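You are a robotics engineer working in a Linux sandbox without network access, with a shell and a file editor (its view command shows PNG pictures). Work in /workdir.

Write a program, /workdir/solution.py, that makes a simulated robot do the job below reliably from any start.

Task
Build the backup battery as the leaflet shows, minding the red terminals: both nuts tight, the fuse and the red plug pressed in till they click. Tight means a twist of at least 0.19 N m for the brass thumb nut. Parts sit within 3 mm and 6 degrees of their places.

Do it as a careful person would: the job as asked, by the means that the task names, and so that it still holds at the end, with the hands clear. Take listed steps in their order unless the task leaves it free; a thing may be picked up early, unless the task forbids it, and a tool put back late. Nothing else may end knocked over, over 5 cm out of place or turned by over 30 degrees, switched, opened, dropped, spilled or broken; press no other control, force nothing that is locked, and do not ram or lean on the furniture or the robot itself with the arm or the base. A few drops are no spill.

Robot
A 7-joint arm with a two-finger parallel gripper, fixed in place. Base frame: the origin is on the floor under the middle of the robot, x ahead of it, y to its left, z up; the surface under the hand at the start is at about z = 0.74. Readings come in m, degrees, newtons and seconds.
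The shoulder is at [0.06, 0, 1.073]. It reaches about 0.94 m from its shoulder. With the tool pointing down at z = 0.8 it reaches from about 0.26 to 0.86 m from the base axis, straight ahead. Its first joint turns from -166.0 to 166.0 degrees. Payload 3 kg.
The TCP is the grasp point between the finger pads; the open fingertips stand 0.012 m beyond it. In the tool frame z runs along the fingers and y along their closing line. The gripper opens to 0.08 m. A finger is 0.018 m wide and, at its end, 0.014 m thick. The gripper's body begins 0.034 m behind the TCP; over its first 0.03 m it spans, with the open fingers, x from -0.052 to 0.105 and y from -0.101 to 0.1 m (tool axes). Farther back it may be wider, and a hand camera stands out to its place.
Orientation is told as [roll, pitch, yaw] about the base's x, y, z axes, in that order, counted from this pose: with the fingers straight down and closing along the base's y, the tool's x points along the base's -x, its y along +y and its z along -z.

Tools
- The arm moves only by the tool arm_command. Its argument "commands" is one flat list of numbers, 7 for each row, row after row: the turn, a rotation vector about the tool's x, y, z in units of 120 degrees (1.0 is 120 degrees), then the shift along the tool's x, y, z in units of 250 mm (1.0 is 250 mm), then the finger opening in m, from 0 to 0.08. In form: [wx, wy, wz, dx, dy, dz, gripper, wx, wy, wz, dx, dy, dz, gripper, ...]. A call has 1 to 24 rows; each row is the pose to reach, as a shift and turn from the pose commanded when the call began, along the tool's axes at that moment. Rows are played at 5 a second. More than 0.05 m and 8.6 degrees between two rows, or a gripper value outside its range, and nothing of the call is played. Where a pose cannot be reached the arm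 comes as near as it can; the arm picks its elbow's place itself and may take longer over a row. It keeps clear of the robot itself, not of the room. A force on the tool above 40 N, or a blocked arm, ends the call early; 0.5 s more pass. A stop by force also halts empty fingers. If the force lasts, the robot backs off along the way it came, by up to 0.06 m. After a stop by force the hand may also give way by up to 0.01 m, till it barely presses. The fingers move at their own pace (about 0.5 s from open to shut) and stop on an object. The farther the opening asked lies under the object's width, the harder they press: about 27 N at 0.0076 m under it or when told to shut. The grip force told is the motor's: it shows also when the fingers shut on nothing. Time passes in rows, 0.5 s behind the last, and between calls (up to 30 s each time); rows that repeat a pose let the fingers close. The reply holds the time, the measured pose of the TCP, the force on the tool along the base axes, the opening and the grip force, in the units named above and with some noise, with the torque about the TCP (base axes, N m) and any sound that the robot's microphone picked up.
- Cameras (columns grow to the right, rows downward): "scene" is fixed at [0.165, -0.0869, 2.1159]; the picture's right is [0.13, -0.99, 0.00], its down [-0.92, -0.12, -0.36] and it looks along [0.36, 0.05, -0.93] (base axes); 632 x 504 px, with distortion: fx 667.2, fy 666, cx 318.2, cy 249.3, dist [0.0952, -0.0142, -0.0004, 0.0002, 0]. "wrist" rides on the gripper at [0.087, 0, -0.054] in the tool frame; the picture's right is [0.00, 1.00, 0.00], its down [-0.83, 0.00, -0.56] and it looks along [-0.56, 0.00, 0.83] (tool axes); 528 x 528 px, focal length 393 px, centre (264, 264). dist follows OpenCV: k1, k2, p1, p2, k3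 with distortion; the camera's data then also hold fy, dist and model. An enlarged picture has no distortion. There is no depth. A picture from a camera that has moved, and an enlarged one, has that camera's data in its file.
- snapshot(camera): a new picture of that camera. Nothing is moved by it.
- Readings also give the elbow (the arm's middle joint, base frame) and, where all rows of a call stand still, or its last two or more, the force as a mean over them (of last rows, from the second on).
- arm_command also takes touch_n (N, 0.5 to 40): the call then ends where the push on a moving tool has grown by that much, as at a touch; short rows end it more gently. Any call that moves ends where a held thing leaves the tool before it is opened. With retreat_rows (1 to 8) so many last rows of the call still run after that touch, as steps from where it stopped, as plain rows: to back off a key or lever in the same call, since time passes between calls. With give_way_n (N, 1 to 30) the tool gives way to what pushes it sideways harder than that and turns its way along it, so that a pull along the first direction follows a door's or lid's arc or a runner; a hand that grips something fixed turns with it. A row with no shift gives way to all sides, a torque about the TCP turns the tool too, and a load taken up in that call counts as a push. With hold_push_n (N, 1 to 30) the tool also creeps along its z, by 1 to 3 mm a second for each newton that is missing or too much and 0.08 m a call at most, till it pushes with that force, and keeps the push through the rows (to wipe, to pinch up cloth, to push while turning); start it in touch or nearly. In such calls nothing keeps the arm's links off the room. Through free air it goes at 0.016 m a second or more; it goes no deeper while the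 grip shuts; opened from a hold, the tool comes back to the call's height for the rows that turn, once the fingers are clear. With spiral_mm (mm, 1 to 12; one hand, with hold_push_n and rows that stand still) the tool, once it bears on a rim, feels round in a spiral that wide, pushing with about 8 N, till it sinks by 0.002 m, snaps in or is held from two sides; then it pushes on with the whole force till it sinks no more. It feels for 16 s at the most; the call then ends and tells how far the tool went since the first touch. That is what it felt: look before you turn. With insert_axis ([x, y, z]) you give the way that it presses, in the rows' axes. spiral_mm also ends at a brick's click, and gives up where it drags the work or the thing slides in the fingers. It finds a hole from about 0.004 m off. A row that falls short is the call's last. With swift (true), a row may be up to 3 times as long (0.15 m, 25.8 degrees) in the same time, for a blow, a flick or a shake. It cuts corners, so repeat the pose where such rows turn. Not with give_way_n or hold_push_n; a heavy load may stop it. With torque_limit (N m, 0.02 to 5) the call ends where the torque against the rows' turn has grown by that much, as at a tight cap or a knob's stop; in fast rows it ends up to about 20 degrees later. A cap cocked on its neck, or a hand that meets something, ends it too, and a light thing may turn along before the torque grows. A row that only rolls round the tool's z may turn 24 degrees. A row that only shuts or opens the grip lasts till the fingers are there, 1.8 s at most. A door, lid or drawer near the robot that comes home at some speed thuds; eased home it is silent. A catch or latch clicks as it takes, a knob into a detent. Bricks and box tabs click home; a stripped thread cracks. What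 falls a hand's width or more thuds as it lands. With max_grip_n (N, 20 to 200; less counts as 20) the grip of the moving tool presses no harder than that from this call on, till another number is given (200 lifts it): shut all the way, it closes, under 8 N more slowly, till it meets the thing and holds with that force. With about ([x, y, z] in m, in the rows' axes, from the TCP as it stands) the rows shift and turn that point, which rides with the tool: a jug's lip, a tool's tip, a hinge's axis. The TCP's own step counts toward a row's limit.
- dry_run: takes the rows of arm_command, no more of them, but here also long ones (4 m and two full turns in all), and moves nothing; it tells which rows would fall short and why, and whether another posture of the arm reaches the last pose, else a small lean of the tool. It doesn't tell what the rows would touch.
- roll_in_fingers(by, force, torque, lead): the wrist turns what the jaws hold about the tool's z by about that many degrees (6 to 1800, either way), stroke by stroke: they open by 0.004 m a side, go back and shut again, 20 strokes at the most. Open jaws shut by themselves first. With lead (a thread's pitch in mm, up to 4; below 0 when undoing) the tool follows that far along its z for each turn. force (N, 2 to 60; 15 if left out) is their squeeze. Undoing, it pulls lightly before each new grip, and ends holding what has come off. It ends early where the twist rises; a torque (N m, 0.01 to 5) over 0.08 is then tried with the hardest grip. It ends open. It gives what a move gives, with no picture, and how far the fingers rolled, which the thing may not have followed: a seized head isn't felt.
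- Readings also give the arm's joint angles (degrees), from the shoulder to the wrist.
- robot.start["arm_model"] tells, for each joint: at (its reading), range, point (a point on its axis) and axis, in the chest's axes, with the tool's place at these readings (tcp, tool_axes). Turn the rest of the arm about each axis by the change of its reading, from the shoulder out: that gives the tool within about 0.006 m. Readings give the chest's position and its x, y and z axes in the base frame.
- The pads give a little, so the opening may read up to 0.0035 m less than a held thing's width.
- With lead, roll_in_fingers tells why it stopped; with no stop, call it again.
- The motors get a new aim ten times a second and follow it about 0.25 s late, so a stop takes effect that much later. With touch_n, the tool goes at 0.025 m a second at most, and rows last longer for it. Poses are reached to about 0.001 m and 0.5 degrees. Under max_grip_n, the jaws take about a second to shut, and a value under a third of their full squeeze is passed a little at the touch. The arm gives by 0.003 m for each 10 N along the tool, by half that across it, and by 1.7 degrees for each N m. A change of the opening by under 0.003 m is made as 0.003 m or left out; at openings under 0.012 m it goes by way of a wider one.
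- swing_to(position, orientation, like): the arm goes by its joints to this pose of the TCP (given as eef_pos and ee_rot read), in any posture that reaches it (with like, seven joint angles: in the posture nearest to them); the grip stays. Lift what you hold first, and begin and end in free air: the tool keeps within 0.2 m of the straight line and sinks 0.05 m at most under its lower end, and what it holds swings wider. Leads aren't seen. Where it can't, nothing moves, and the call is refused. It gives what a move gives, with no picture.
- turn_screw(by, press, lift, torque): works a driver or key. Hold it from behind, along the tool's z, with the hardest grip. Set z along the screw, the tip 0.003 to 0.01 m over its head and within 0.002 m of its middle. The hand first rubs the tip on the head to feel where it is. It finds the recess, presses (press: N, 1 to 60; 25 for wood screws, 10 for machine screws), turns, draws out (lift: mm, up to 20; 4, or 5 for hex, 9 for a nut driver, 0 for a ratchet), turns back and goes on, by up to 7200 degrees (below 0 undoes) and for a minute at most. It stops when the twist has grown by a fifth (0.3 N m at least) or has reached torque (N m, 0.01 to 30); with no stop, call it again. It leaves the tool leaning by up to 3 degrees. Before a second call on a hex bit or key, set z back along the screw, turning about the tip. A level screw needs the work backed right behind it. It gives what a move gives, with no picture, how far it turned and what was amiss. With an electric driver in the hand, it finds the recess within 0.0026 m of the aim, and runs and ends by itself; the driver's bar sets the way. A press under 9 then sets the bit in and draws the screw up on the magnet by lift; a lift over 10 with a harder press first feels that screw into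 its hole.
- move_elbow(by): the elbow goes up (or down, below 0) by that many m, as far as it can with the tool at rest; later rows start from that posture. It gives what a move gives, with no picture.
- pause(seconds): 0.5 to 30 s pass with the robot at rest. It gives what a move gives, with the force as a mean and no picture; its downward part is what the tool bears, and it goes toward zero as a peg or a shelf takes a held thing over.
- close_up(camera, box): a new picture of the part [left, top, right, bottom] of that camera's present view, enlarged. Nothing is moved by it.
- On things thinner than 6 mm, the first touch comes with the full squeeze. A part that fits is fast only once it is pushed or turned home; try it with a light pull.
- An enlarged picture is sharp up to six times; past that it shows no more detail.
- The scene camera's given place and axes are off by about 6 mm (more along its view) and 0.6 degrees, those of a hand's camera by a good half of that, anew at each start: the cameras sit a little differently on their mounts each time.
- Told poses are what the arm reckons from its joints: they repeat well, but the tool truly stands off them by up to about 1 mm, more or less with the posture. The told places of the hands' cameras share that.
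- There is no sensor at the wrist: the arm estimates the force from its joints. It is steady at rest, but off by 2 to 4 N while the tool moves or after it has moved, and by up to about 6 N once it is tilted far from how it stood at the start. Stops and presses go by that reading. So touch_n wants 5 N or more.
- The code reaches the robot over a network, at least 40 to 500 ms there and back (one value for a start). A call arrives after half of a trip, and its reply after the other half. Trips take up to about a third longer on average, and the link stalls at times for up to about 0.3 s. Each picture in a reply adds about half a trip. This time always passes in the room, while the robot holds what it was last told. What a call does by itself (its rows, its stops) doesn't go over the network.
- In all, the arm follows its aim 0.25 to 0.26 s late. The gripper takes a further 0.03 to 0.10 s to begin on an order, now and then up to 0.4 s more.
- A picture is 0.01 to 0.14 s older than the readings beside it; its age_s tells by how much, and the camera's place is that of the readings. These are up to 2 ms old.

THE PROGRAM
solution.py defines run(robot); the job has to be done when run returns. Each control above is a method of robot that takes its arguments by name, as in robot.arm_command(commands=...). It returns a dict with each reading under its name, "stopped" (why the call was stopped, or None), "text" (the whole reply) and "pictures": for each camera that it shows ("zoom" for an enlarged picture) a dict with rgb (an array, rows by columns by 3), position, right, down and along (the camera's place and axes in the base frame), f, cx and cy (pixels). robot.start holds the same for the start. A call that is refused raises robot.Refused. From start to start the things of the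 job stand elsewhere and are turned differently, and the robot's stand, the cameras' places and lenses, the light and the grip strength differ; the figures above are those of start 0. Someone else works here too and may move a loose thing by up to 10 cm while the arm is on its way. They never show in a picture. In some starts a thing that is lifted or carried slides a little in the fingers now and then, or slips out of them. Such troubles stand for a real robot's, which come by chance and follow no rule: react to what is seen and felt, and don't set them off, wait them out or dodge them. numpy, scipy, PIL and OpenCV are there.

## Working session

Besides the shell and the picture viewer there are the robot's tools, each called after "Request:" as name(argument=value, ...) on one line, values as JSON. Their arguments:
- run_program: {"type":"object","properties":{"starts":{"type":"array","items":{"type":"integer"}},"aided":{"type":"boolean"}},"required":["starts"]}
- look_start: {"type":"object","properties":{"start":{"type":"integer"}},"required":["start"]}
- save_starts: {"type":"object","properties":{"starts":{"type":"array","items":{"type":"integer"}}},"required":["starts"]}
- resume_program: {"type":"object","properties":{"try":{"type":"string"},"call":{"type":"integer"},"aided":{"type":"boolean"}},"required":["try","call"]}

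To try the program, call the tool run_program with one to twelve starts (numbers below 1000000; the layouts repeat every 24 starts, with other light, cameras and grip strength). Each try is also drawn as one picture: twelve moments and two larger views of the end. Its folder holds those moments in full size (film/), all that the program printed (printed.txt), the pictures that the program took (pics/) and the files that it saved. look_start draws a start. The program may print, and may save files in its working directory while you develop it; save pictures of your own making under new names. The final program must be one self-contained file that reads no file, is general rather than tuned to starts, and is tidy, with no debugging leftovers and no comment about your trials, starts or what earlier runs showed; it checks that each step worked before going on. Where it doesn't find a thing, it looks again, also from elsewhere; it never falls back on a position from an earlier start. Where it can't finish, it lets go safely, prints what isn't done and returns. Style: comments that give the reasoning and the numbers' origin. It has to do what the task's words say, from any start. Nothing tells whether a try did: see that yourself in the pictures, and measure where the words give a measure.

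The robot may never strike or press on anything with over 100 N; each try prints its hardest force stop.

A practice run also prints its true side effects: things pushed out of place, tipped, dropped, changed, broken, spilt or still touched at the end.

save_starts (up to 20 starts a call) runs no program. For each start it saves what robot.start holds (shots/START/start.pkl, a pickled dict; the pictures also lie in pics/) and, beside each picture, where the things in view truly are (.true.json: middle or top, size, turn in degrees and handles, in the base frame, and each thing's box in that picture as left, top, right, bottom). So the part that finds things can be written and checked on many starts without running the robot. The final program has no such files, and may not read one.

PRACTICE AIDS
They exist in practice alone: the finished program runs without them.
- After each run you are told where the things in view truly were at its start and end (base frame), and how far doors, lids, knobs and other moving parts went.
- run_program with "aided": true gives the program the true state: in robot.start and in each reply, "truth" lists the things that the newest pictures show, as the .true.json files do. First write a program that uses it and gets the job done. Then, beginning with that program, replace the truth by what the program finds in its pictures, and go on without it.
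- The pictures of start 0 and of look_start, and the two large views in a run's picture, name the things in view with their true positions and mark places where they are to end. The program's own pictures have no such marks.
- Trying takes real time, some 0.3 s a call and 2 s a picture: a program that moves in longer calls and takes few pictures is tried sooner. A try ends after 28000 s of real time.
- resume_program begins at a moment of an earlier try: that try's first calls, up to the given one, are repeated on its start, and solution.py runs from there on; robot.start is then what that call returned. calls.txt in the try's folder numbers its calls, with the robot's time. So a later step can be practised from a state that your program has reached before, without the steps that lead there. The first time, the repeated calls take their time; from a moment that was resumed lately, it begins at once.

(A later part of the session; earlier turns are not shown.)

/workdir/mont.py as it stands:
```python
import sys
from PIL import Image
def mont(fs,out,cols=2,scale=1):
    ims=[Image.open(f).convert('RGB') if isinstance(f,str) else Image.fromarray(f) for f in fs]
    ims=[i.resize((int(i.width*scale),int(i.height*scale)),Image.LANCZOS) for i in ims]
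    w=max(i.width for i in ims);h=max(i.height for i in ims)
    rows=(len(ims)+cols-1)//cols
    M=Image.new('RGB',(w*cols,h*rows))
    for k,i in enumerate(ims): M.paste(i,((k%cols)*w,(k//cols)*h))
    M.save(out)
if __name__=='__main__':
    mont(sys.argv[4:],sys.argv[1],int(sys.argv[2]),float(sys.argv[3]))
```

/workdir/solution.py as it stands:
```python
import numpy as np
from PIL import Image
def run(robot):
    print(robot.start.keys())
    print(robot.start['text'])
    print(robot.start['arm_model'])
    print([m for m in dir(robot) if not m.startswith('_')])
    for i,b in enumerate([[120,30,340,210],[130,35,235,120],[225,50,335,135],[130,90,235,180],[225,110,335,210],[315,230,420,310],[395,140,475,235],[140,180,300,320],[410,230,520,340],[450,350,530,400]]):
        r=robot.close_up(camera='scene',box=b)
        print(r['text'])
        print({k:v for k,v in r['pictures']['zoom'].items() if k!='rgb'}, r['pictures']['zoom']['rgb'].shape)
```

View /workdir/tmp/a.png

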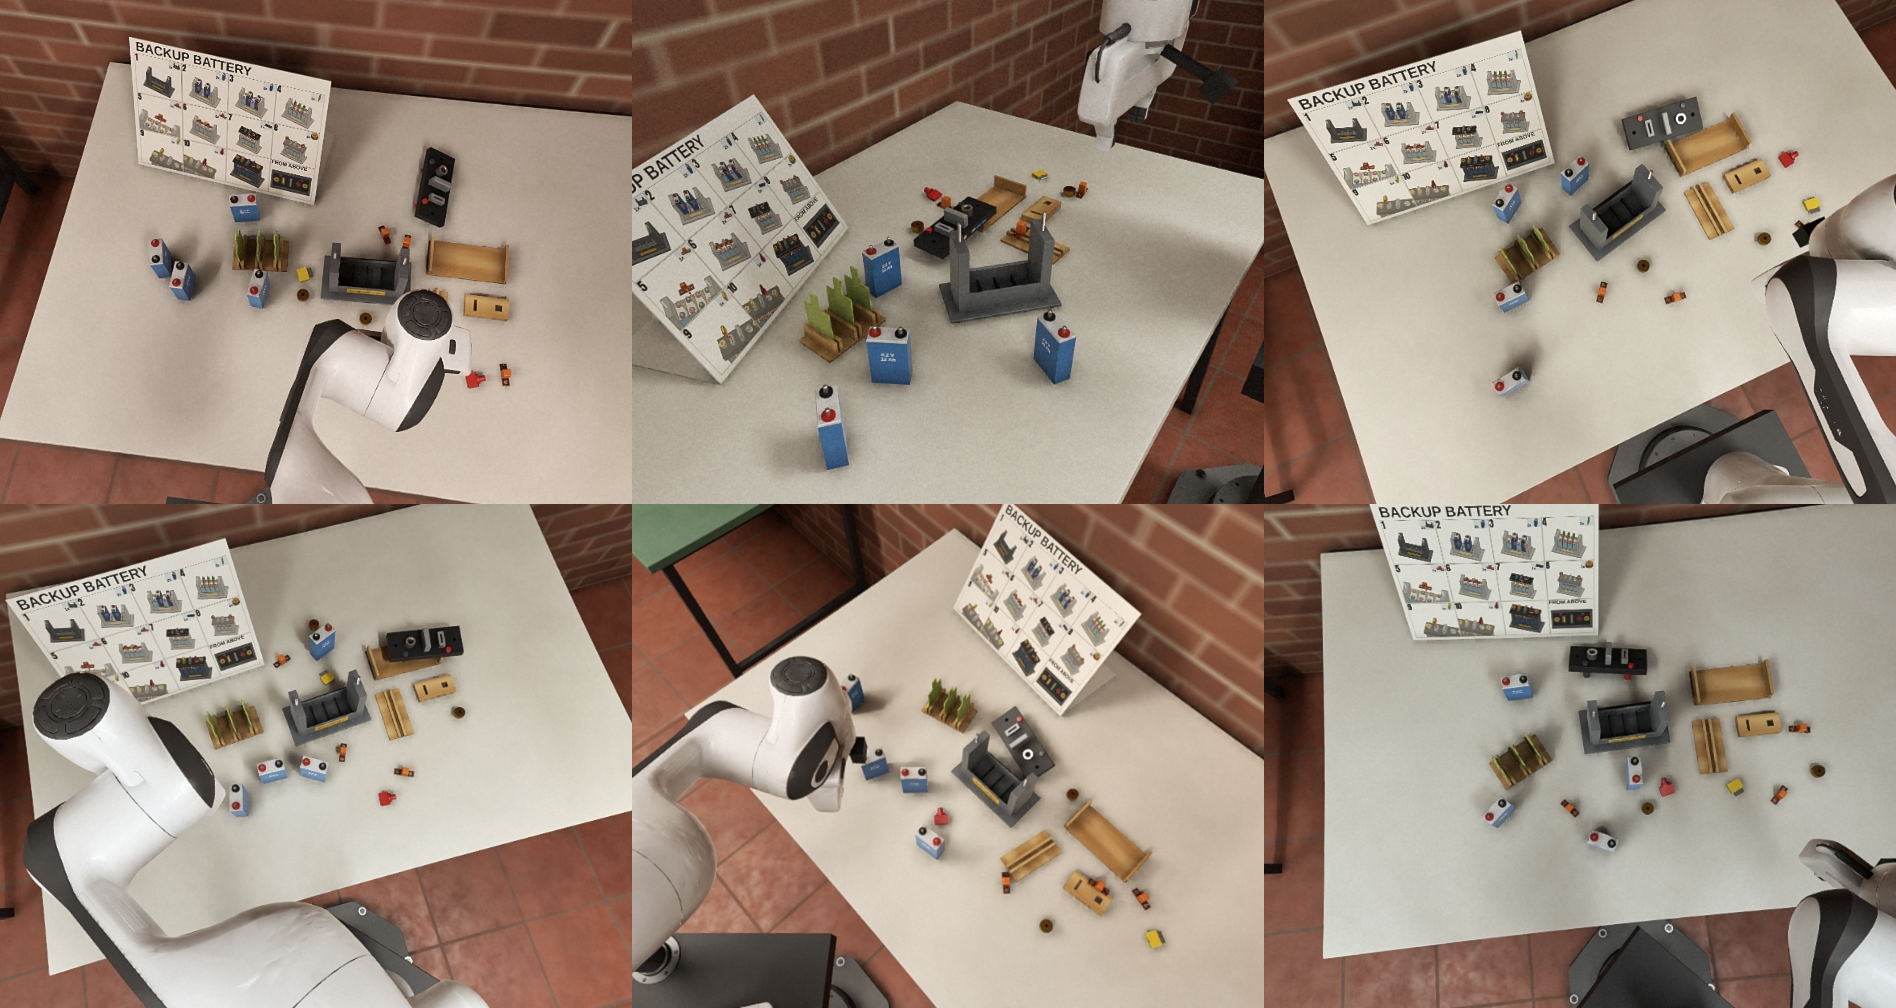

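View /workdir/tmp/b.png

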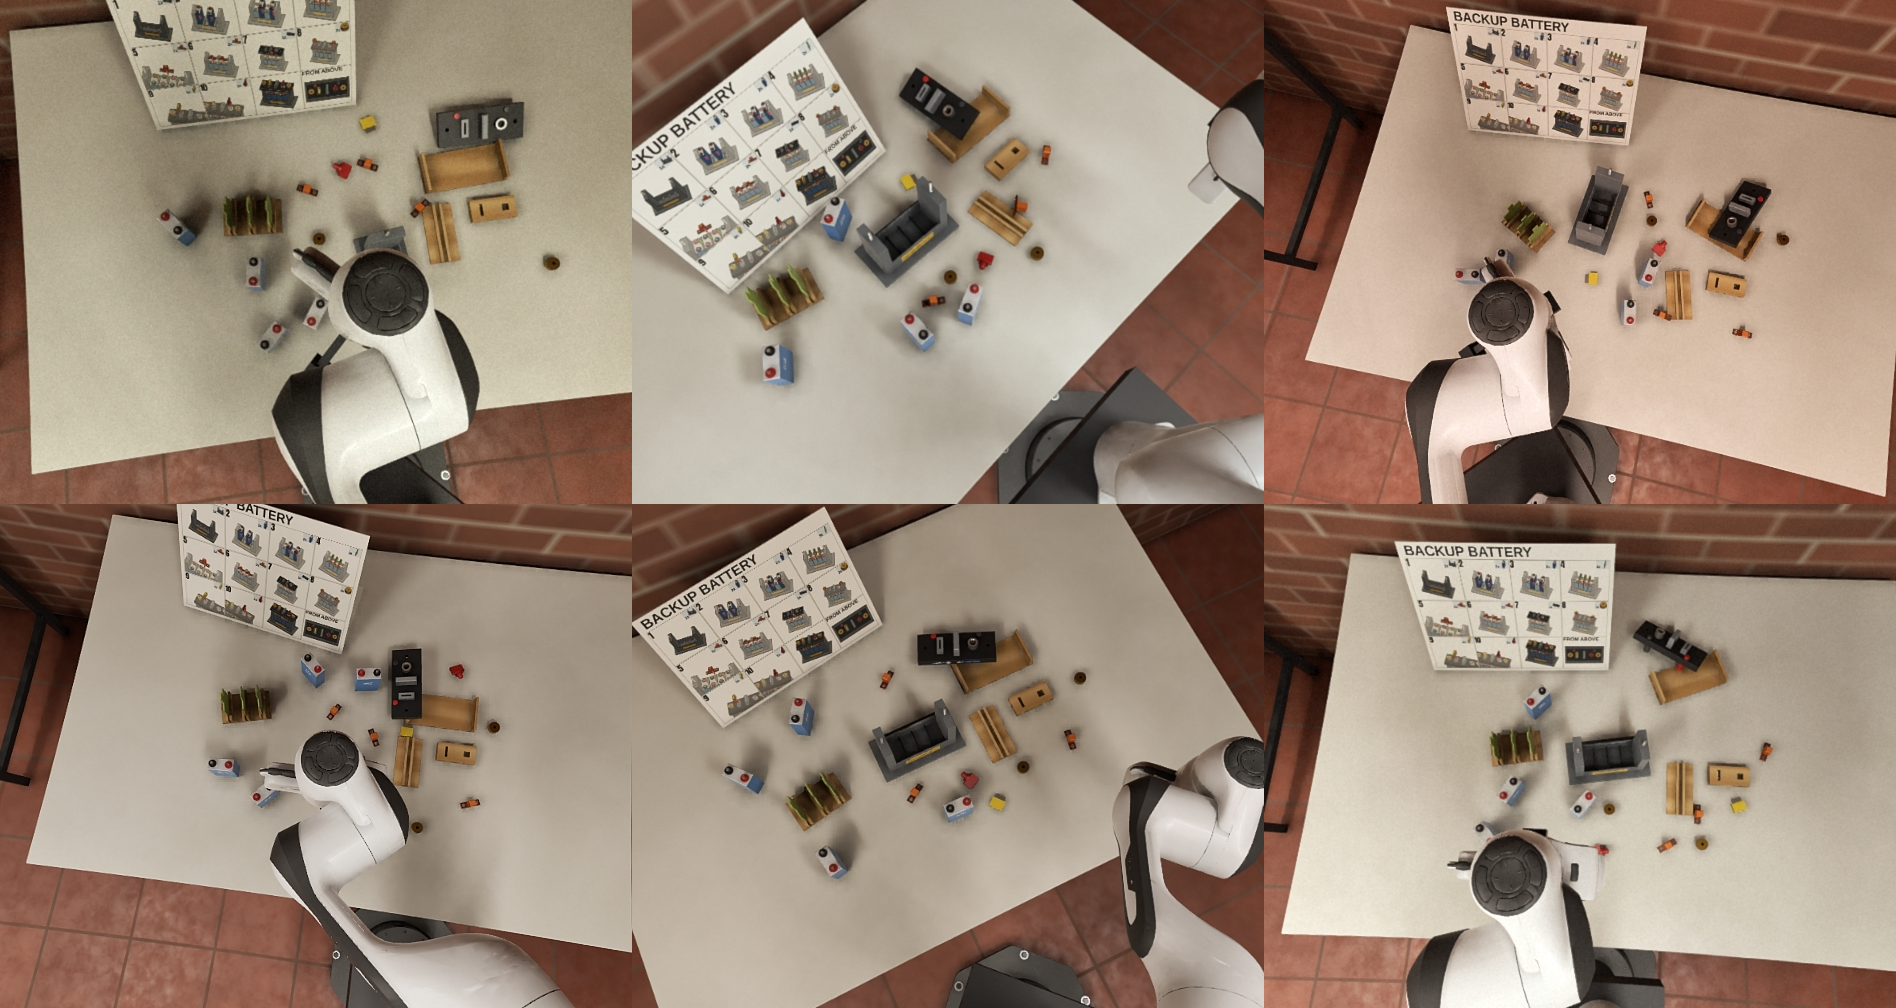

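```bash
cd /workdir; mkdir -p src exp; cat > exp/base0.py <<'E'
import numpy as np, time, os, pickle
from scipy.spatial.transform import Rotation as Rot
DOWN=np.diag([-1.,1,-1])
def pose(R,p):
    T=np.eye(4);T[:3,:3]=R;T[:3,3]=p;return T
def rv(v): return Rot.from_rotvec(v).as_matrix()
def rz(d): return rv([0,0,np.radians(d)])
def ry(d): return rv([0,np.radians(d),0])
def rx(d): return rv([np.radians(d),0,0])
class A:
    def __init__(s,robot):
        s.r=robot; s.last=robot.start; s.g=s.last['opening']; s.log=[]
    def T(s):
        return pose(Rot.from_euler('xyz',s.last['ee_rot'],degrees=True).as_matrix()@DOWN,s.last['eef_pos'])
    def go(s,T,g=None,step=0.045,ang=8,**kw):
        if g is not None: s.g=g
        while True:
            D=np.linalg.inv(s.T())@T
            w=Rot.from_matrix(D[:3,:3]).as_rotvec(degrees=True); d=D[:3,3]
            n=max(1,int(np.ceil(max(np.linalg.norm(d)/step,np.linalg.norm(w)/ang))))
            rows=[]
            for i in range(1,min(n,24)+1): rows+=list(w*i/n/120)+list(d*i/n/.25)+[s.g]
            t=time.time()
            s.last=s.r.arm_command(commands=[float(x) for x in rows],**kw)
            s.dt=time.time()-t
            if n<=24 or s.last['stopped']: return s.last
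    def zoom(s,pic,P,size,cam='wrist'):
        d=np.array(P)-pic['position']; z=d@pic['along']
        u=pic['cx']+pic['f']*(d@pic['right'])/z; v=pic['cy']+pic['f']*(d@pic['down'])/z
        h=pic['f']*size/z/2
        r=s.r.close_up(camera=cam,box=[float(max(0,u-h)),float(max(0,v-h)),float(min(528,u+h)),float(min(528,v+h))])
        return r
def view(P,dist,yaw,pitch=0,off=12):
    # camera aimed off degrees above its axis
    R=rz(yaw)@ry(pitch)@DOWN
    a=np.radians(34.25-off)
    d=R@np.array([-np.sin(a),0,np.cos(a)])
    c=np.array(P)-d*dist
    return pose(R,c-R@np.array([.087,0,-.054]))
E
cat exp/base0.py > solution.py; cat >> solution.py <<'E'
def run(robot):
    print(os.getcwd(), os.cpu_count(), os.path.exists('/workdir/exp/base0.py'))
    t=time.time(); x=0
    for i in range(5000000): x+=i
    print('cpu',time.time()-t)
    a=A(robot)
    r=a.go(view([0.643,-0.114,0.80],0.35,0))
    print(a.dt, r.keys(), r['text'], r['pictures'].keys(), [(k,r[k]) for k in r if k not in('pictures','text','truth')])
    t=time.time(); r=robot.snapshot(camera='wrist'); print(time.time()-t, r.keys(), r['text'])
    t=time.time(); z=a.zoom(r['pictures']['wrist'],[0.643,-0.114,0.80],0.24); print(time.time()-t, z.keys(), z['text'])
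    print(z.get('truth'))
    t=time.time(); r=robot.dry_run(commands=[0,0,0,-1.,0,0,.08, 0,0,0,-2.,0,0,.08]); print(time.time()-t, r)
    t=time.time(); r=robot.dry_run(commands=[0,0,0.9,0,0,0,.08, 0,0,1.8,0,0,0,.08]); print(time.time()-t, r)
    t=time.time(); r=robot.dry_run(commands=[0,0,0.1,0,0,0,.08]); print(time.time()-t, r)
    t=time.time(); r=robot.pause(seconds=1); print(time.time()-t, r['text'])
    t=time.time(); r=robot.swing_to(position=[0.5,0,1.05],orientation=[0,10,40]); print(time.time()-t, r['text'])
    t=time.time(); r=robot.snapshot(camera='wrist'); print({k:v for k,v in r['pictures']['wrist'].items() if k!='rgb'})
E
```

```text
(no output)
```

Request:
run_program(starts=[0], aided=true)

```text
start 0: the program ran to its end; ended at 7 s after 9 calls; force stops 0; side effects: none; picture: runs/003_start0/film.png
truly, at the start (base frame, m): battery frame middle [0.643, -0.114, 0.821], turned -88.0 degrees; blue battery cell middle [0.621, 0.326, 0.79], turned -75.0 degrees; blue battery cell middle [0.581, 0.108, 0.79], turned 83.0 degrees; blue battery cell middle [0.762, 0.168, 0.79], turned -168.0 degrees; blue battery cell middle [0.578, 0.268, 0.79], turned 90.0 degrees; green cell divider middle [0.669, 0.164, 0.796], turned -85.0 degrees; orange cell link middle [0.48, -0.413, 0.753], turned -170.0 degrees; green cell divider middle [0.673, 0.121, 0.796], turned -85.0 degrees; orange cell link middle [0.74, -0.192, 0.753], turned -6.0 degrees; green cell divider middle [0.676, 0.084, 0.796], turned -85.0 degrees; orange cell link middle [0.756, -0.143, 0.753], turned -152.0 degrees; black battery lid middle [0.878, -0.243, 0.764], turned -4.0 degrees; brass thumb nut middle [0.59, 0.016, 0.748], turned -86.0 degrees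; brass thumb nut middle [0.556, -0.122, 0.748], turned -64.0 degrees; yellow fuse middle [0.641, 0.019, 0.744], turned -65.0 degrees; red isolator plug middle [0.461, -0.355, 0.749], turned 105.0 degrees
truly, at the end (base frame, m): battery frame middle [0.643, -0.114, 0.821], turned -88.0 degrees; blue battery cell middle [0.621, 0.326, 0.79], turned -75.0 degrees; blue battery cell middle [0.581, 0.108, 0.79], turned 83.0 degrees; blue battery cell middle [0.762, 0.168, 0.79], turned -168.0 degrees; blue battery cell middle [0.578, 0.268, 0.79], turned 90.0 degrees; green cell divider middle [0.669, 0.164, 0.796], turned -85.0 degrees; orange cell link middle [0.48, -0.413, 0.753], turned -170.0 degrees; green cell divider middle [0.673, 0.121, 0.796], turned -85.0 degrees; orange cell link middle [0.74, -0.192, 0.753], turned -6.0 degrees; green cell divider middle [0.676, 0.084, 0.796], turned -85.0 degrees; orange cell link middle [0.756, -0.143, 0.753], turned -152.0 degrees; black battery lid middle [0.878, -0.243, 0.764], turned -4.0 degrees; brass thumb nut middle [0.59, 0.016, 0.748], turned -86.0 degrees; brass thumb nut middle [0.556, -0.122, 0.748], turned -64.0 degrees; yellow fuse middle [0.641, 0.019, 0.744], turned -65.0 degrees; red isolator plug middle [0.461, -0.355, 0.749], turned 105.0 degrees
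 {'name': 'orange cell link', 'centre': [0.48, -0.413, 0.753], 'size': [0.045, 0.014, 0.026], 'yaw': -170.0, 'tilt': 0, 'foot_top_z': [0.74, 0.766]}, {'name': 'green cell divider', 'centre': [0.673, 0.121, 0.796], 'size': [0.003, 0.055, 0.1], 'yaw': -85.0, 'tilt': 1, 'foot_top_z': [0.746, 0.846]}, {'name': 'orange cell link', 'centre': [0.74, -0.192, 0.753], 'size': [0.045, 0.014, 0.026], 'yaw': -6.0, 'tilt': 0, 'foot_top_z': [0.74, 0.766]}, {'name': 'green cell divider', 'centre': [0.676, 0.084, 0.796], 'size': [0.003, 0.055, 0.1], 'yaw': -85.0, 'tilt': 1, 'foot_top_z': [0.746, 0.846]}, {'name': 'orange cell link', 'centre': [0.756, -0.143, 0.753], 'size': [0.045, 0.014, 0.026], 'yaw': -152.0, 'tilt': 0, 'foot_top_z': [0.74, 0.766]}, {'name': 'black battery lid', 'centre': [0.878, -0.243, 0.764], 'size': [0.172, 0.07, 0.066], 'yaw': -4.0, 'tilt': 28, 'foot_top_z': [0.719, 0.81]}, {'name': 'brass thumb nut', 'centre': [0.59, 0.016, 0.748], 'size': [0.025, 0.025, 0.017], 'yaw': -86.0, 'tilt': 0, 'foot_top_z': [0.74, 0.757]}, {'name': 'brass thumb nut', 'centre': [0.556, -0.122, 0.748], 'size': [0.025, 0.025, 0.017], 'yaw': -64.0, 'tilt': 0, 'foot_top_z': [0.74, 0.757]}, {'name': 'yellow fuse', 'centre': [0.641, 0.019, 0.744], 'size': [0.009, 0.029, 0.032], 'yaw': -65.0, 'tilt': 90, 'foot_top_z': [0.74, 0.749]}, {'name': 'red isolator plug', 'centre': [0.461, -0.355, 0.749], 'size': [0.02, 0.03, 0.038], 'yaw': 105.0, 'tilt': 108, 'foot_top_z': [0.733, 0.764]}], 'pictures': {}}
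0.5783514976501465 t: 5.1
eef_pos: [0.5968, -0.1141, 1.0703]
ee_rot: [0.0, 0.0, 0.0]
wrist_force: [1.4, 1.4, -0.2]
mean force: [1.39, 1.45, -0.19]
torque: [-0.24, 0.28, 0.1]
opening: 0.08
grip_force: 0.1
joint angles: [1.5, 0.3, -13.5, 118.3, 0.1, 61.4, -12.1]
elbow: [0.142, -0.017, 1.3889]
chest position: [-0.0002, -0.0001, 1.073]
chest axes: [[1.0, 0.0, 0.0], [0.0, 1.0, 0.0], [0.0, 0.0, 1.0]]
0.9598178863525391 t: 7.2
eef_pos: [0.5004, 0.0, 1.0498]
ee_rot: [-0.1, 9.9, 39.9]
wrist_force: [1.8, -0.5, -0.6]
torque: [0.01, 0.07, 0.07]
opening: 0.08
grip_force: 0.1
joint angles: [15.3, -13.0, -12.4, 134.5, -9.5, 66.4, -32.1]
elbow: [0.0721, -0.015, 1.3991]
chest position: [-0.0002, -0.0001, 1.073]
chest axes: [[1.0, 0.0, 0.0], [0.0, 1.0, 0.0], [0.0, 0.0, 1.0]]
{'position': array([ 0.4413, -0.0484,  1.1169]), 'right': array([-0.6411,  0.7674, -0.0019]), 'down': array([0.6987, 0.5847, 0.4124]), 'along': array([ 0.3175,  0.2631, -0.911 ]), 'f': 392.7, 'cx': 264.0, 'cy': 264.0, 'age_s': 0.1}
```

```bash
cd /workdir; d=$(ls -d runs/* | tail -1); cut -c1-900 $d/printed.txt; cat $d/calls.txt | cut -c1-200; ls $d/pics
```

```text
/workdir/runs/003_start0 2 True
cpu 0.15164470672607422
0.987281084060669 dict_keys(['stopped', 'text', 't', 'eef_pos', 'ee_rot', 'wrist_force', 'torque', 'opening', 'grip_force', 'joint angles', 'elbow', "joints allow a turn about the tool's z of", 'chest position', 'chest axes', 'truth', 'pictures']) t: 2.5
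eef_pos: [0.5969, -0.1141, 1.0703]
ee_rot: [0.0, 0.0, 0.0]
wrist_force: [1.5, 1.4, -0.3]
torque: [-0.24, 0.28, 0.09]
opening: 0.08
grip_force: 0.0
joint angles: [1.5, 0.3, -13.5, 118.3, 0.1, 61.4, -12.1]
elbow: [0.142, -0.017, 1.3889]
joints allow a turn about the tool's z of: [130.0, -190.0]
chest position: [-0.0001, -0.0001, 1.073]
chest axes: [[1.0, 0.0, 0.0], [0.0, 1.0, 0.0], [0.0, 0.0, 1.0]] dict_keys([]) [('stopped', None), ('t', 2.5), ('eef_pos', [0.5969, -0.1141, 1.0703]), ('ee_rot', [0.0, 0.0, 0.0]), ('wrist_force', [1.5, 1.4, -0.3]), ('torque', [-0.24, 0.28, 0.09]), ('opening', 0.08), ('grip_force', 0.0), ('joint angles', [1.5, 0.3, -13.5, 118.3, 0.1, 61.4, -12.1]), ('elbow', [0.142, -0.017, 1.3889]), ("joints allow a turn about the tool's z of", [130.0, -190.0]), ('chest position', [-0.0001, -0.0001, 1.073]), ('chest axes', [[1.0, 0.0, 0.0], [0.0, 1.0, 0.0], [0.0, 0.0, 1.0]])]
0.5009517669677734 dict_keys(['stopped', 'text', 'taken', 'truth', 'pictures']) taken
0.4848358631134033 dict_keys(['stopped', 'text', '1.92 times; it has an f, cx and cy of its own', 'truth', 'pictures']) 1.92 times; it has an f, cx and cy of its own
[{'name': 'battery frame', 'centre': [0.643, -0.114, 0.821], 'size': [0.19, 0.1, 0.163], 'yaw': -88.0, 'tilt': 0, 'foot_top_z': [0.74, 0.903]}, {'name': 'blue battery cell', 'centre': [0.621, 0.326, 0.79], 'size': [0.027, 0.056, 0.101], 'yaw': -75.0, 'tilt': 0, 'foot_top_z': [0.74, 0.841]}, {'name': 'blue battery cell', 'centre': [0.581, 0.108, 0.79], 'size': [0.027, 0.056, 0.101], 'yaw': 83.0, 'tilt': 0, 'foot_top_z': [0.74, 0.841]}, {'name': 'blue battery cell', 'centre': [0.762, 0.168, 0.79], 'size': [0.027, 0.056, 0.101], 'yaw': -168.0, 'tilt': 0, 'foot_top_z': [0.74, 0.841]}, {'name': 'blue battery cell', 'centre': [0.578, 0.268, 0.79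], 'size': [0.027, 0.056, 0.101], 'yaw': 90.0, 'tilt': 0, 'foot_top_z': [0.74, 0.841]}, {'name': 'green cell divider', 'centre': [0.669, 0.164, 0.796], 'size': [0.003, 0.055, 0.1], 'yaw': -85.0, 'tilt': 1, 'foot_top_z': [0.746, 0.846]}, {'name': 'orange
0.26266908645629883 {'stopped': None, 'text': 'would fall short: row 1, 2 (row 1: the arm is stretched; short by 0.018 m and 0.0 degrees; no clear posture reaches the last pose from here)', 'would fall short': 'row 1, 2 (row 1: the arm is stretched; short by 0.018 m and 0.0 degrees; no clear posture reaches the last pose from here)', 'truth': [{'name': 'battery frame', 'centre': [0.643, -0.114, 0.821], 'size': [0.19, 0.1, 0.163], 'yaw': -88.0, 'tilt': 0, 'foot_top_z': [0.74, 0.903]}, {'name': 'blue battery cell', 'centre': [0.621, 0.326, 0.79], 'size': [0.027, 0.056, 0.101], 'yaw': -75.0, 'tilt': 0, 'foot_top_z': [0.74, 0.841]}, {'name': 'blue battery cell', 'centre': [0.581, 0.108, 0.79], 'size': [0.027, 0.056, 0.101], 'yaw': 83.0, 'tilt': 0, 'foot_top_z': [0.74, 0.841]}, {'name': 'blue battery cell', 'centre': [0.762, 0.168, 0.79], 'size': [0.027, 0.056, 0.101], 'yaw': -168.0, 'tilt': 
0.333127498626709 {'stopped': None, 'text': 'would fall short: row 2 (row 2: joint 2, 7 at its end (1 is at the shoulder); short by 0.0 m and 37.0 degrees; another posture of the arm reaches the last pose)', 'would fall short': 'row 2 (row 2: joint 2, 7 at its end (1 is at the shoulder); short by 0.0 m and 37.0 degrees; another posture of the arm reaches the last pose)', 'truth': [{'name': 'battery frame', 'centre': [0.643, -0.114, 0.821], 'size': [0.19, 0.1, 0.163], 'yaw': -88.0, 'tilt': 0, 'foot_top_z': [0.74, 0.903]}, {'name': 'blue battery cell', 'centre': [0.621, 0.326, 0.79], 'size': [0.027, 0.056, 0.101], 'yaw': -75.0, 'tilt': 0, 'foot_top_z':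 [0.74, 0.841]}, {'name': 'blue battery cell', 'centre': [0.581, 0.108, 0.79], 'size': [0.027, 0.056, 0.101], 'yaw': 83.0, 'tilt': 0, 'foot_top_z': [0.74, 0.841]}, {'name': 'blue battery cell', 'centre': [0.762, 0.168, 0.79], 'size': [0.027, 
0.09702682495117188 {'stopped': None, 'text': 'every row is in reach', 'every row is in reach': '', 'truth': [{'name': 'battery frame', 'centre': [0.643, -0.114, 0.821], 'size': [0.19, 0.1, 0.163], 'yaw': -88.0, 'tilt': 0, 'foot_top_z': [0.74, 0.903]}, {'name': 'blue battery cell', 'centre': [0.621, 0.326, 0.79], 'size': [0.027, 0.056, 0.101], 'yaw': -75.0, 'tilt': 0, 'foot_top_z': [0.74, 0.841]}, {'name': 'blue battery cell', 'centre': [0.581, 0.108, 0.79], 'size': [0.027, 0.056, 0.101], 'yaw': 83.0, 'tilt': 0, 'foot_top_z': [0.74, 0.841]}, {'name': 'blue battery cell', 'centre': [0.762, 0.168, 0.79], 'size': [0.027, 0.056, 0.101], 'yaw': -168.0, 'tilt': 0, 'foot_top_z': [0.74, 0.841]}, {'name': 'blue battery cell', 'centre': [0.578, 0.268, 0.79], 'size': [0.027, 0.056, 0.101], 'yaw': 90.0, 'tilt': 0, 'foot_top_z': [0.74, 0.841]}, {'name': 'green cell divider', 'centre': [0.669, 0.164, 
0.5783514976501465 t: 5.1
eef_pos: [0.5968, -0.1141, 1.0703]
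ee_rot: [0.0, 0.0, 0.0]
wrist_force: [1.4, 1.4, -0.2]
mean force: [1.39, 1.45, -0.19]
torque: [-0.24, 0.28, 0.1]
opening: 0.08
grip_force: 0.1
joint angles: [1.5, 0.3, -13.5, 118.3, 0.1, 61.4, -12.1]
elbow: [0.142, -0.017, 1.3889]
chest position: [-0.0002, -0.0001, 1.073]
chest axes: [[1.0, 0.0, 0.0], [0.0, 1.0, 0.0], [0.0, 0.0, 1.0]]
0.9598178863525391 t: 7.2
eef_pos: [0.5004, 0.0, 1.0498]
ee_rot: [-0.1, 9.9, 39.9]
wrist_force: [1.8, -0.5, -0.6]
torque: [0.01, 0.07, 0.07]
opening: 0.08
grip_force: 0.1
joint angles: [15.3, -13.0, -12.4, 134.5, -9.5, 66.4, -32.1]
elbow: [0.0721, -0.015, 1.3991]
chest position: [-0.0002, -0.0001, 1.073]
chest axes: [[1.0, 0.0, 0.0], [0.0, 1.0, 0.0], [0.0, 0.0, 1.0]]
{'position': array([ 0.4413, -0.0484,  1.1169]), 'right': array([-0.6411,  0.7674, -0.0019]), 'down': array([0.6987, 0.5847, 0.4124]), 'along': array([ 0.3175,  0.2631, -0.911 ]), 'f': 392.7, 'cx': 264.0, 'cy': 264.0, 'age_s': 0.1}
1 2.5 s arm_command
2 2.7 s snapshot
3 2.9 s close_up
4 3.1 s dry_run
5 3.3 s dry_run
6 3.4 s dry_run
7 5.1 s pause
8 7.2 s swing_to
9 7.3 s snapshot
000_scene.json
000_scene.png
000_wrist.json
000_wrist.png
002_wrist.json
002_wrist.png
003_zoom.json
003_zoom.png
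010_wrist.json
010_wrist.png
```

```bash
cd /workdir; cat exp/base0.py > solution.py; cat >> solution.py <<'E'
def run(robot):
    a=A(robot); out=[]
    O={'frame':([0.643,-0.114,0.82],.26),'cell':([0.581,0.108,0.79],.13),'rack':([0.673,0.121,0.79],.16),'link':([0.48,-0.413,0.753],.065),'plug':([0.461,-0.355,0.749],.065),
       'lid':([0.878,-0.243,0.764],.21),'nut':([0.59,0.016,0.748],.06),'fuse':([0.641,0.019,0.744],.06),'stand':([0.69,-0.32,0.75],.22),'rail':([0.555,-0.255,0.745],.14),'block':([0.585,-0.365,0.75],.12)}
    V=[([0.643,-0.114,0.82],.40,0,0,['frame','nut','fuse']),([0.643,-0.114,0.82],.40,0,25,['frame','nut','fuse']),([0.643,-0.114,0.82],.40,70,-15,['frame','nut','fuse']),([0.643,-0.114,0.82],.40,-70,-15,['frame']),
       ([0.62,0.06,0.78],.36,0,-25,['cell','rack','nut','fuse']),([0.62,0.06,0.78],.36,0,25,['cell','rack','nut','fuse']),([0.62,0.08,0.78],.38,80,-25,['cell','rack','nut','fuse']),([0.62,0.06,0.78],.36,-80,-25,['cell','rack','nut','fuse']),
       ([0.50,-0.36,0.75],.28,-80,-25,['link','plug','rail','block']),([0.50,-0.36,0.75],.28,-20,25,['link','plug','rail','block']),([0.50,-0.36,0.75],.28,0,-20,['link','plug','rail','block']),([0.50,-0.36,0.75],.28,70,-20,['link','plug','rail','block']),([0.50,-0.36,0.75],.28,-140,-20,['link','plug','rail','block']),
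       ([0.80,-0.27,0.76],.36,-20,-25,['lid','stand']),([0.80,-0.27,0.76],.36,-70,-25,['lid','stand']),([0.80,-0.27,0.76],.36,30,-20,['lid','stand']),([0.80,-0.27,0.76],.36,-10,0,['lid','stand'])]
    for k,(P,d,y,p,names) in enumerate(V):
        T=view(P,d,y,p,off=8)
        a.go(T); a.go(T)
        print(k,T[:3,3].round(3),a.last['eef_pos'],a.last['stopped'])
        pic=robot.snapshot(camera='wrist')['pictures']['wrist']
        out.append(dict(k=k,name='full',pic=pic,T=a.T(),q=a.last['joint angles']))
        for n in names:
            try:
                z=a.zoom(pic,*O[n])['pictures']['zoom']
                out.append(dict(k=k,name=n,pic=z,T=a.T()))
            except robot.Refused as e: print('ref',n,e)
    pickle.dump(out,open('/workdir/tmp/views0.pkl','wb'))
E
```

```text
(no output)
```

Request:
run_program(starts=[0])

```text
start 0: the program ran to its end; ended at 77 s after 105 calls; force stops 0; side effects: none; picture: runs/004_start0/film.png
truly, at the start (base frame, m): battery frame middle [0.643, -0.114, 0.821], turned -88.0 degrees; blue battery cell middle [0.621, 0.326, 0.79], turned -75.0 degrees; blue battery cell middle [0.581, 0.108, 0.79], turned 83.0 degrees; blue battery cell middle [0.762, 0.168, 0.79], turned -168.0 degrees; blue battery cell middle [0.578, 0.268, 0.79], turned 90.0 degrees; green cell divider middle [0.669, 0.164, 0.796], turned -85.0 degrees; orange cell link middle [0.48, -0.413, 0.753], turned -170.0 degrees; green cell divider middle [0.673, 0.121, 0.796], turned -85.0 degrees; orange cell link middle [0.74, -0.192, 0.753], turned -6.0 degrees; green cell divider middle [0.676, 0.084, 0.796], turned -85.0 degrees; orange cell link middle [0.756, -0.143, 0.753], turned -152.0 degrees; black battery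 lid middle [0.878, -0.243, 0.764], turned -4.0 degrees; brass thumb nut middle [0.59, 0.016, 0.748], turned -86.0 degrees; brass thumb nut middle [0.556, -0.122, 0.748], turned -64.0 degrees; yellow fuse middle [0.641, 0.019, 0.744], turned -65.0 degrees; red isolator plug middle [0.461, -0.355, 0.749], turned 105.0 degrees
truly, at the end (base frame, m): battery frame middle [0.643, -0.114, 0.821], turned -88.0 degrees; blue battery cell middle [0.621, 0.326, 0.79], turned -75.0 degrees; blue battery cell middle [0.581, 0.108, 0.79], turned 83.0 degrees; blue battery cell middle [0.762, 0.168, 0.79], turned -168.0 degrees; blue battery cell middle [0.578, 0.268, 0.79], turned 90.0 degrees; green cell divider middle [0.669, 0.164, 0.796], turned -85.0 degrees; orange cell link middle [0.48, -0.413, 0.753], turned -170.0 degrees; green cell divider middle [0.673, 0.121, 0.796], turned -85.0 degrees; orange cell link middle [0.74, -0.192, 0.753], turned -6.0 degrees; green cell divider middle [0.676, 0.084, 0.796], turned -85.0 degrees; orange cell link middle [0.756, -0.143, 0.753], turned -152.0 degrees; black battery lid middle [0.878, -0.243, 0.764], turned -4.0 degrees; brass thumb nut middle [0.59, 0.016, 0.748], turned -86.0 degrees; brass thumb nut middle [0.556, -0.122, 0.748], turned -64.0 degrees; yellow fuse middle [0.641, 0.019, 0.744], turned -65.0 degrees; red isolator plug middle [0.461, -0.355, 0.749], turned 105.0 degrees
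0 [ 0.553 -0.114  1.125] [0.5536, -0.1139, 1.1245] None
1 [ 0.69  -0.114  1.134] [0.6904, -0.1142, 1.1345] None
2 [ 0.586 -0.27   1.091] [0.5854, -0.2705, 1.0917] None
3 [0.586 0.042 1.091] [0.5868, 0.0413, 1.0916] None
4 [0.441 0.06  0.993] [0.4416, 0.0596, 0.993] None
5 [0.668 0.06  1.054] [0.6682, 0.06, 1.0539] None
6 [ 0.586 -0.112  1.006] [0.5864, -0.1121, 1.0057] None
7 [0.589 0.236 0.993] [0.5882, 0.2365, 0.9919] None
8 [ 0.48  -0.245  0.913] [0.4801, -0.2452, 0.9135] None
9 [ 0.547 -0.377  0.944] [0.5473, -0.3764, 0.9443] None
10 [ 0.398 -0.36   0.923] [0.3978, -0.3598, 0.9223] None
11 [ 0.465 -0.456  0.923] [0.4657, -0.4564, 0.923] None
12 [ 0.578 -0.294  0.923] [0.5785, -0.2942, 0.9227] None
13 [ 0.632 -0.209  0.973] [0.5809, -0.2913, 0.9255] None
ref lid 12230.516839994918 is not a number from 0 to 528
14 [ 0.739 -0.102  0.973] [0.5809, -0.2913, 0.9255] None
ref lid 12229.787331869644 is not a number from 0 to 528
15 [ 0.662 -0.35   0.988] [0.5804, -0.2915, 0.9263] None
ref lid 12255.577135880449 is not a number from 0 to 528
16 [ 0.729 -0.257  1.029] [0.5804, -0.2915, 0.9262] None
ref lid 12255.577135880449 is not a number from 0 to 528
```

```bash
cd /workdir; cat > tmp/show.py <<'E'
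import pickle,sys
sys.path.insert(0,'.')
from mont import mont
V=pickle.load(open(sys.argv[1],'rb'))
L=[v for n in sys.argv[4:] for v in V if v['name']==n]
print([(v['name'],v['k']) for v in L])
mont([v['pic']['rgb'] for v in L],'tmp/a.png',int(sys.argv[2]),float(sys.argv[3]))
E
python3 tmp/show.py tmp/views0.pkl 4 0.9 frame cell rack
```

```text
[('frame', 0), ('frame', 1), ('frame', 2), ('frame', 3), ('cell', 4), ('cell', 5), ('cell', 6), ('cell', 7), ('rack', 4), ('rack', 5), ('rack', 6), ('rack', 7)]
```

View /workdir/tmp/a.png

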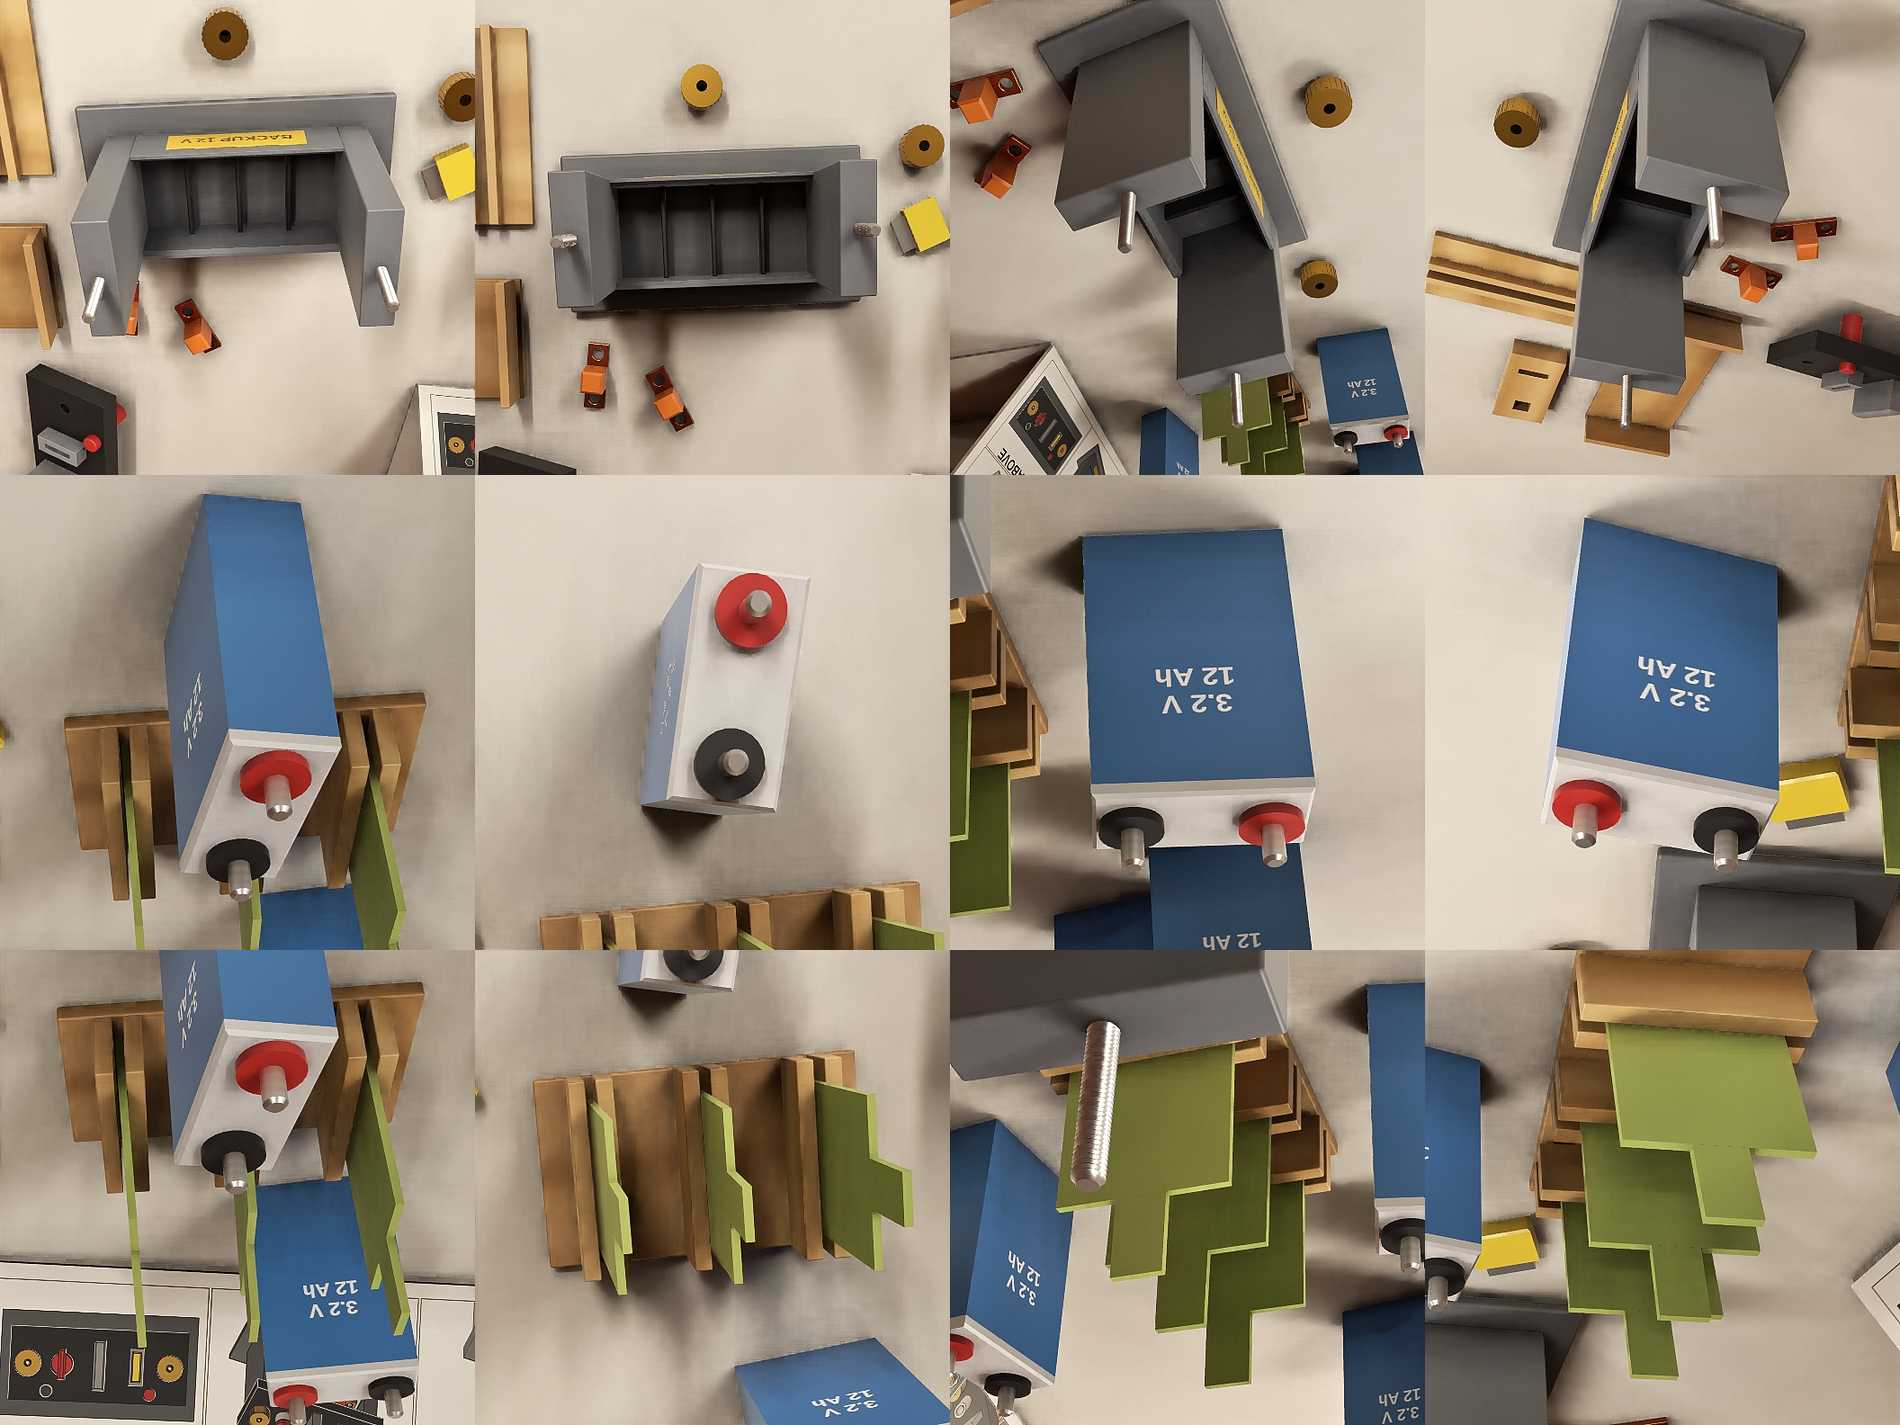

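```bash
cd /workdir; python3 tmp/show.py tmp/views0.pkl 5 0.72 link plug fuse nut; python3 -c "
import pickle
for v in pickle.load(open('tmp/views0.pkl','rb')):
    if v['name']=='full': print(v['k'],v['q'])
"; tail -22 runs/004_start0/calls.txt | tr '\n' ';'
```

```text
[('link', 8), ('link', 9), ('link', 10), ('link', 11), ('link', 12), ('plug', 8), ('plug', 9), ('plug', 10), ('plug', 11), ('plug', 12), ('fuse', 0), ('fuse', 1), ('fuse', 2), ('fuse', 4), ('fuse', 5), ('fuse', 6), ('fuse', 7), ('nut', 0), ('nut', 1), ('nut', 2), ('nut', 4), ('nut', 5), ('nut', 6), ('nut', 7)]
0 [0.5, -9.4, -12.8, 121.0, -2.2, 68.2, -11.3]
1 [-2.7, 39.8, -11.6, 48.8, 2.1, 116.1, -13.2]
2 [-21.2, 8.4, -11.0, 104.9, 17.1, 70.9, -108.5]
3 [-14.1, -6.4, 22.3, 123.8, -14.4, 59.4, 84.9]
4 [6.6, -30.4, 2.0, 170.6, -9.9, 15.1, 17.9]
5 [8.7, 29.7, -5.1, 76.6, 4.1, 99.1, 3.6]
6 [-12.3, 5.3, -6.8, 122.5, 29.4, 60.2, -115.8]
7 [56.7, 16.8, -27.9, 111.1, -18.1, 63.7, 118.3]
8 [23.4, 3.3, -53.1, 146.2, -47.8, 22.4, 93.6]
9 [-11.9, 38.0, -30.7, 85.8, 9.6, 84.6, -23.6]
10 [-18.8, 2.0, -28.3, 144.5, 39.4, 25.2, -81.9]
11 [-32.7, 28.4, -22.9, 102.4, 29.8, 66.4, -140.0]
12 [-83.0, 52.4, 72.9, 104.9, -65.4, 84.8, -208.5]
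13 [-86.8, 79.1, 92.1, 104.9, -88.7, 107.2, -208.7]
14 [-86.8, 79.1, 92.1, 104.9, -88.7, 107.2, -208.7]
15 [-86.9, 76.6, 90.7, 104.9, -86.7, 105.1, -208.8]
16 [-86.9, 76.6, 90.7, 104.9, -86.7, 105.1, -208.8]
80 66.1 s arm_command;81 66.3 s snapshot;82 66.5 s close_up;83 66.7 s close_up;84 67.0 s close_up;85 67.2 s close_up;86 68.4 s arm_command;87 69.3 s arm_command;88 69.4 s snapshot;89 69.8 s close_up;90 70.8 s arm_command;91 71.7 s arm_command;92 71.8 s snapshot;93 72.2 s close_up;94 73.2 s arm_command;95 74.0 s arm_command;96 74.2 s snapshot;97 74.6 s close_up;98 75.5 s arm_command;99 76.4 s arm_command;100 76.5 s snapshot;101 77.0 s close_up;
```

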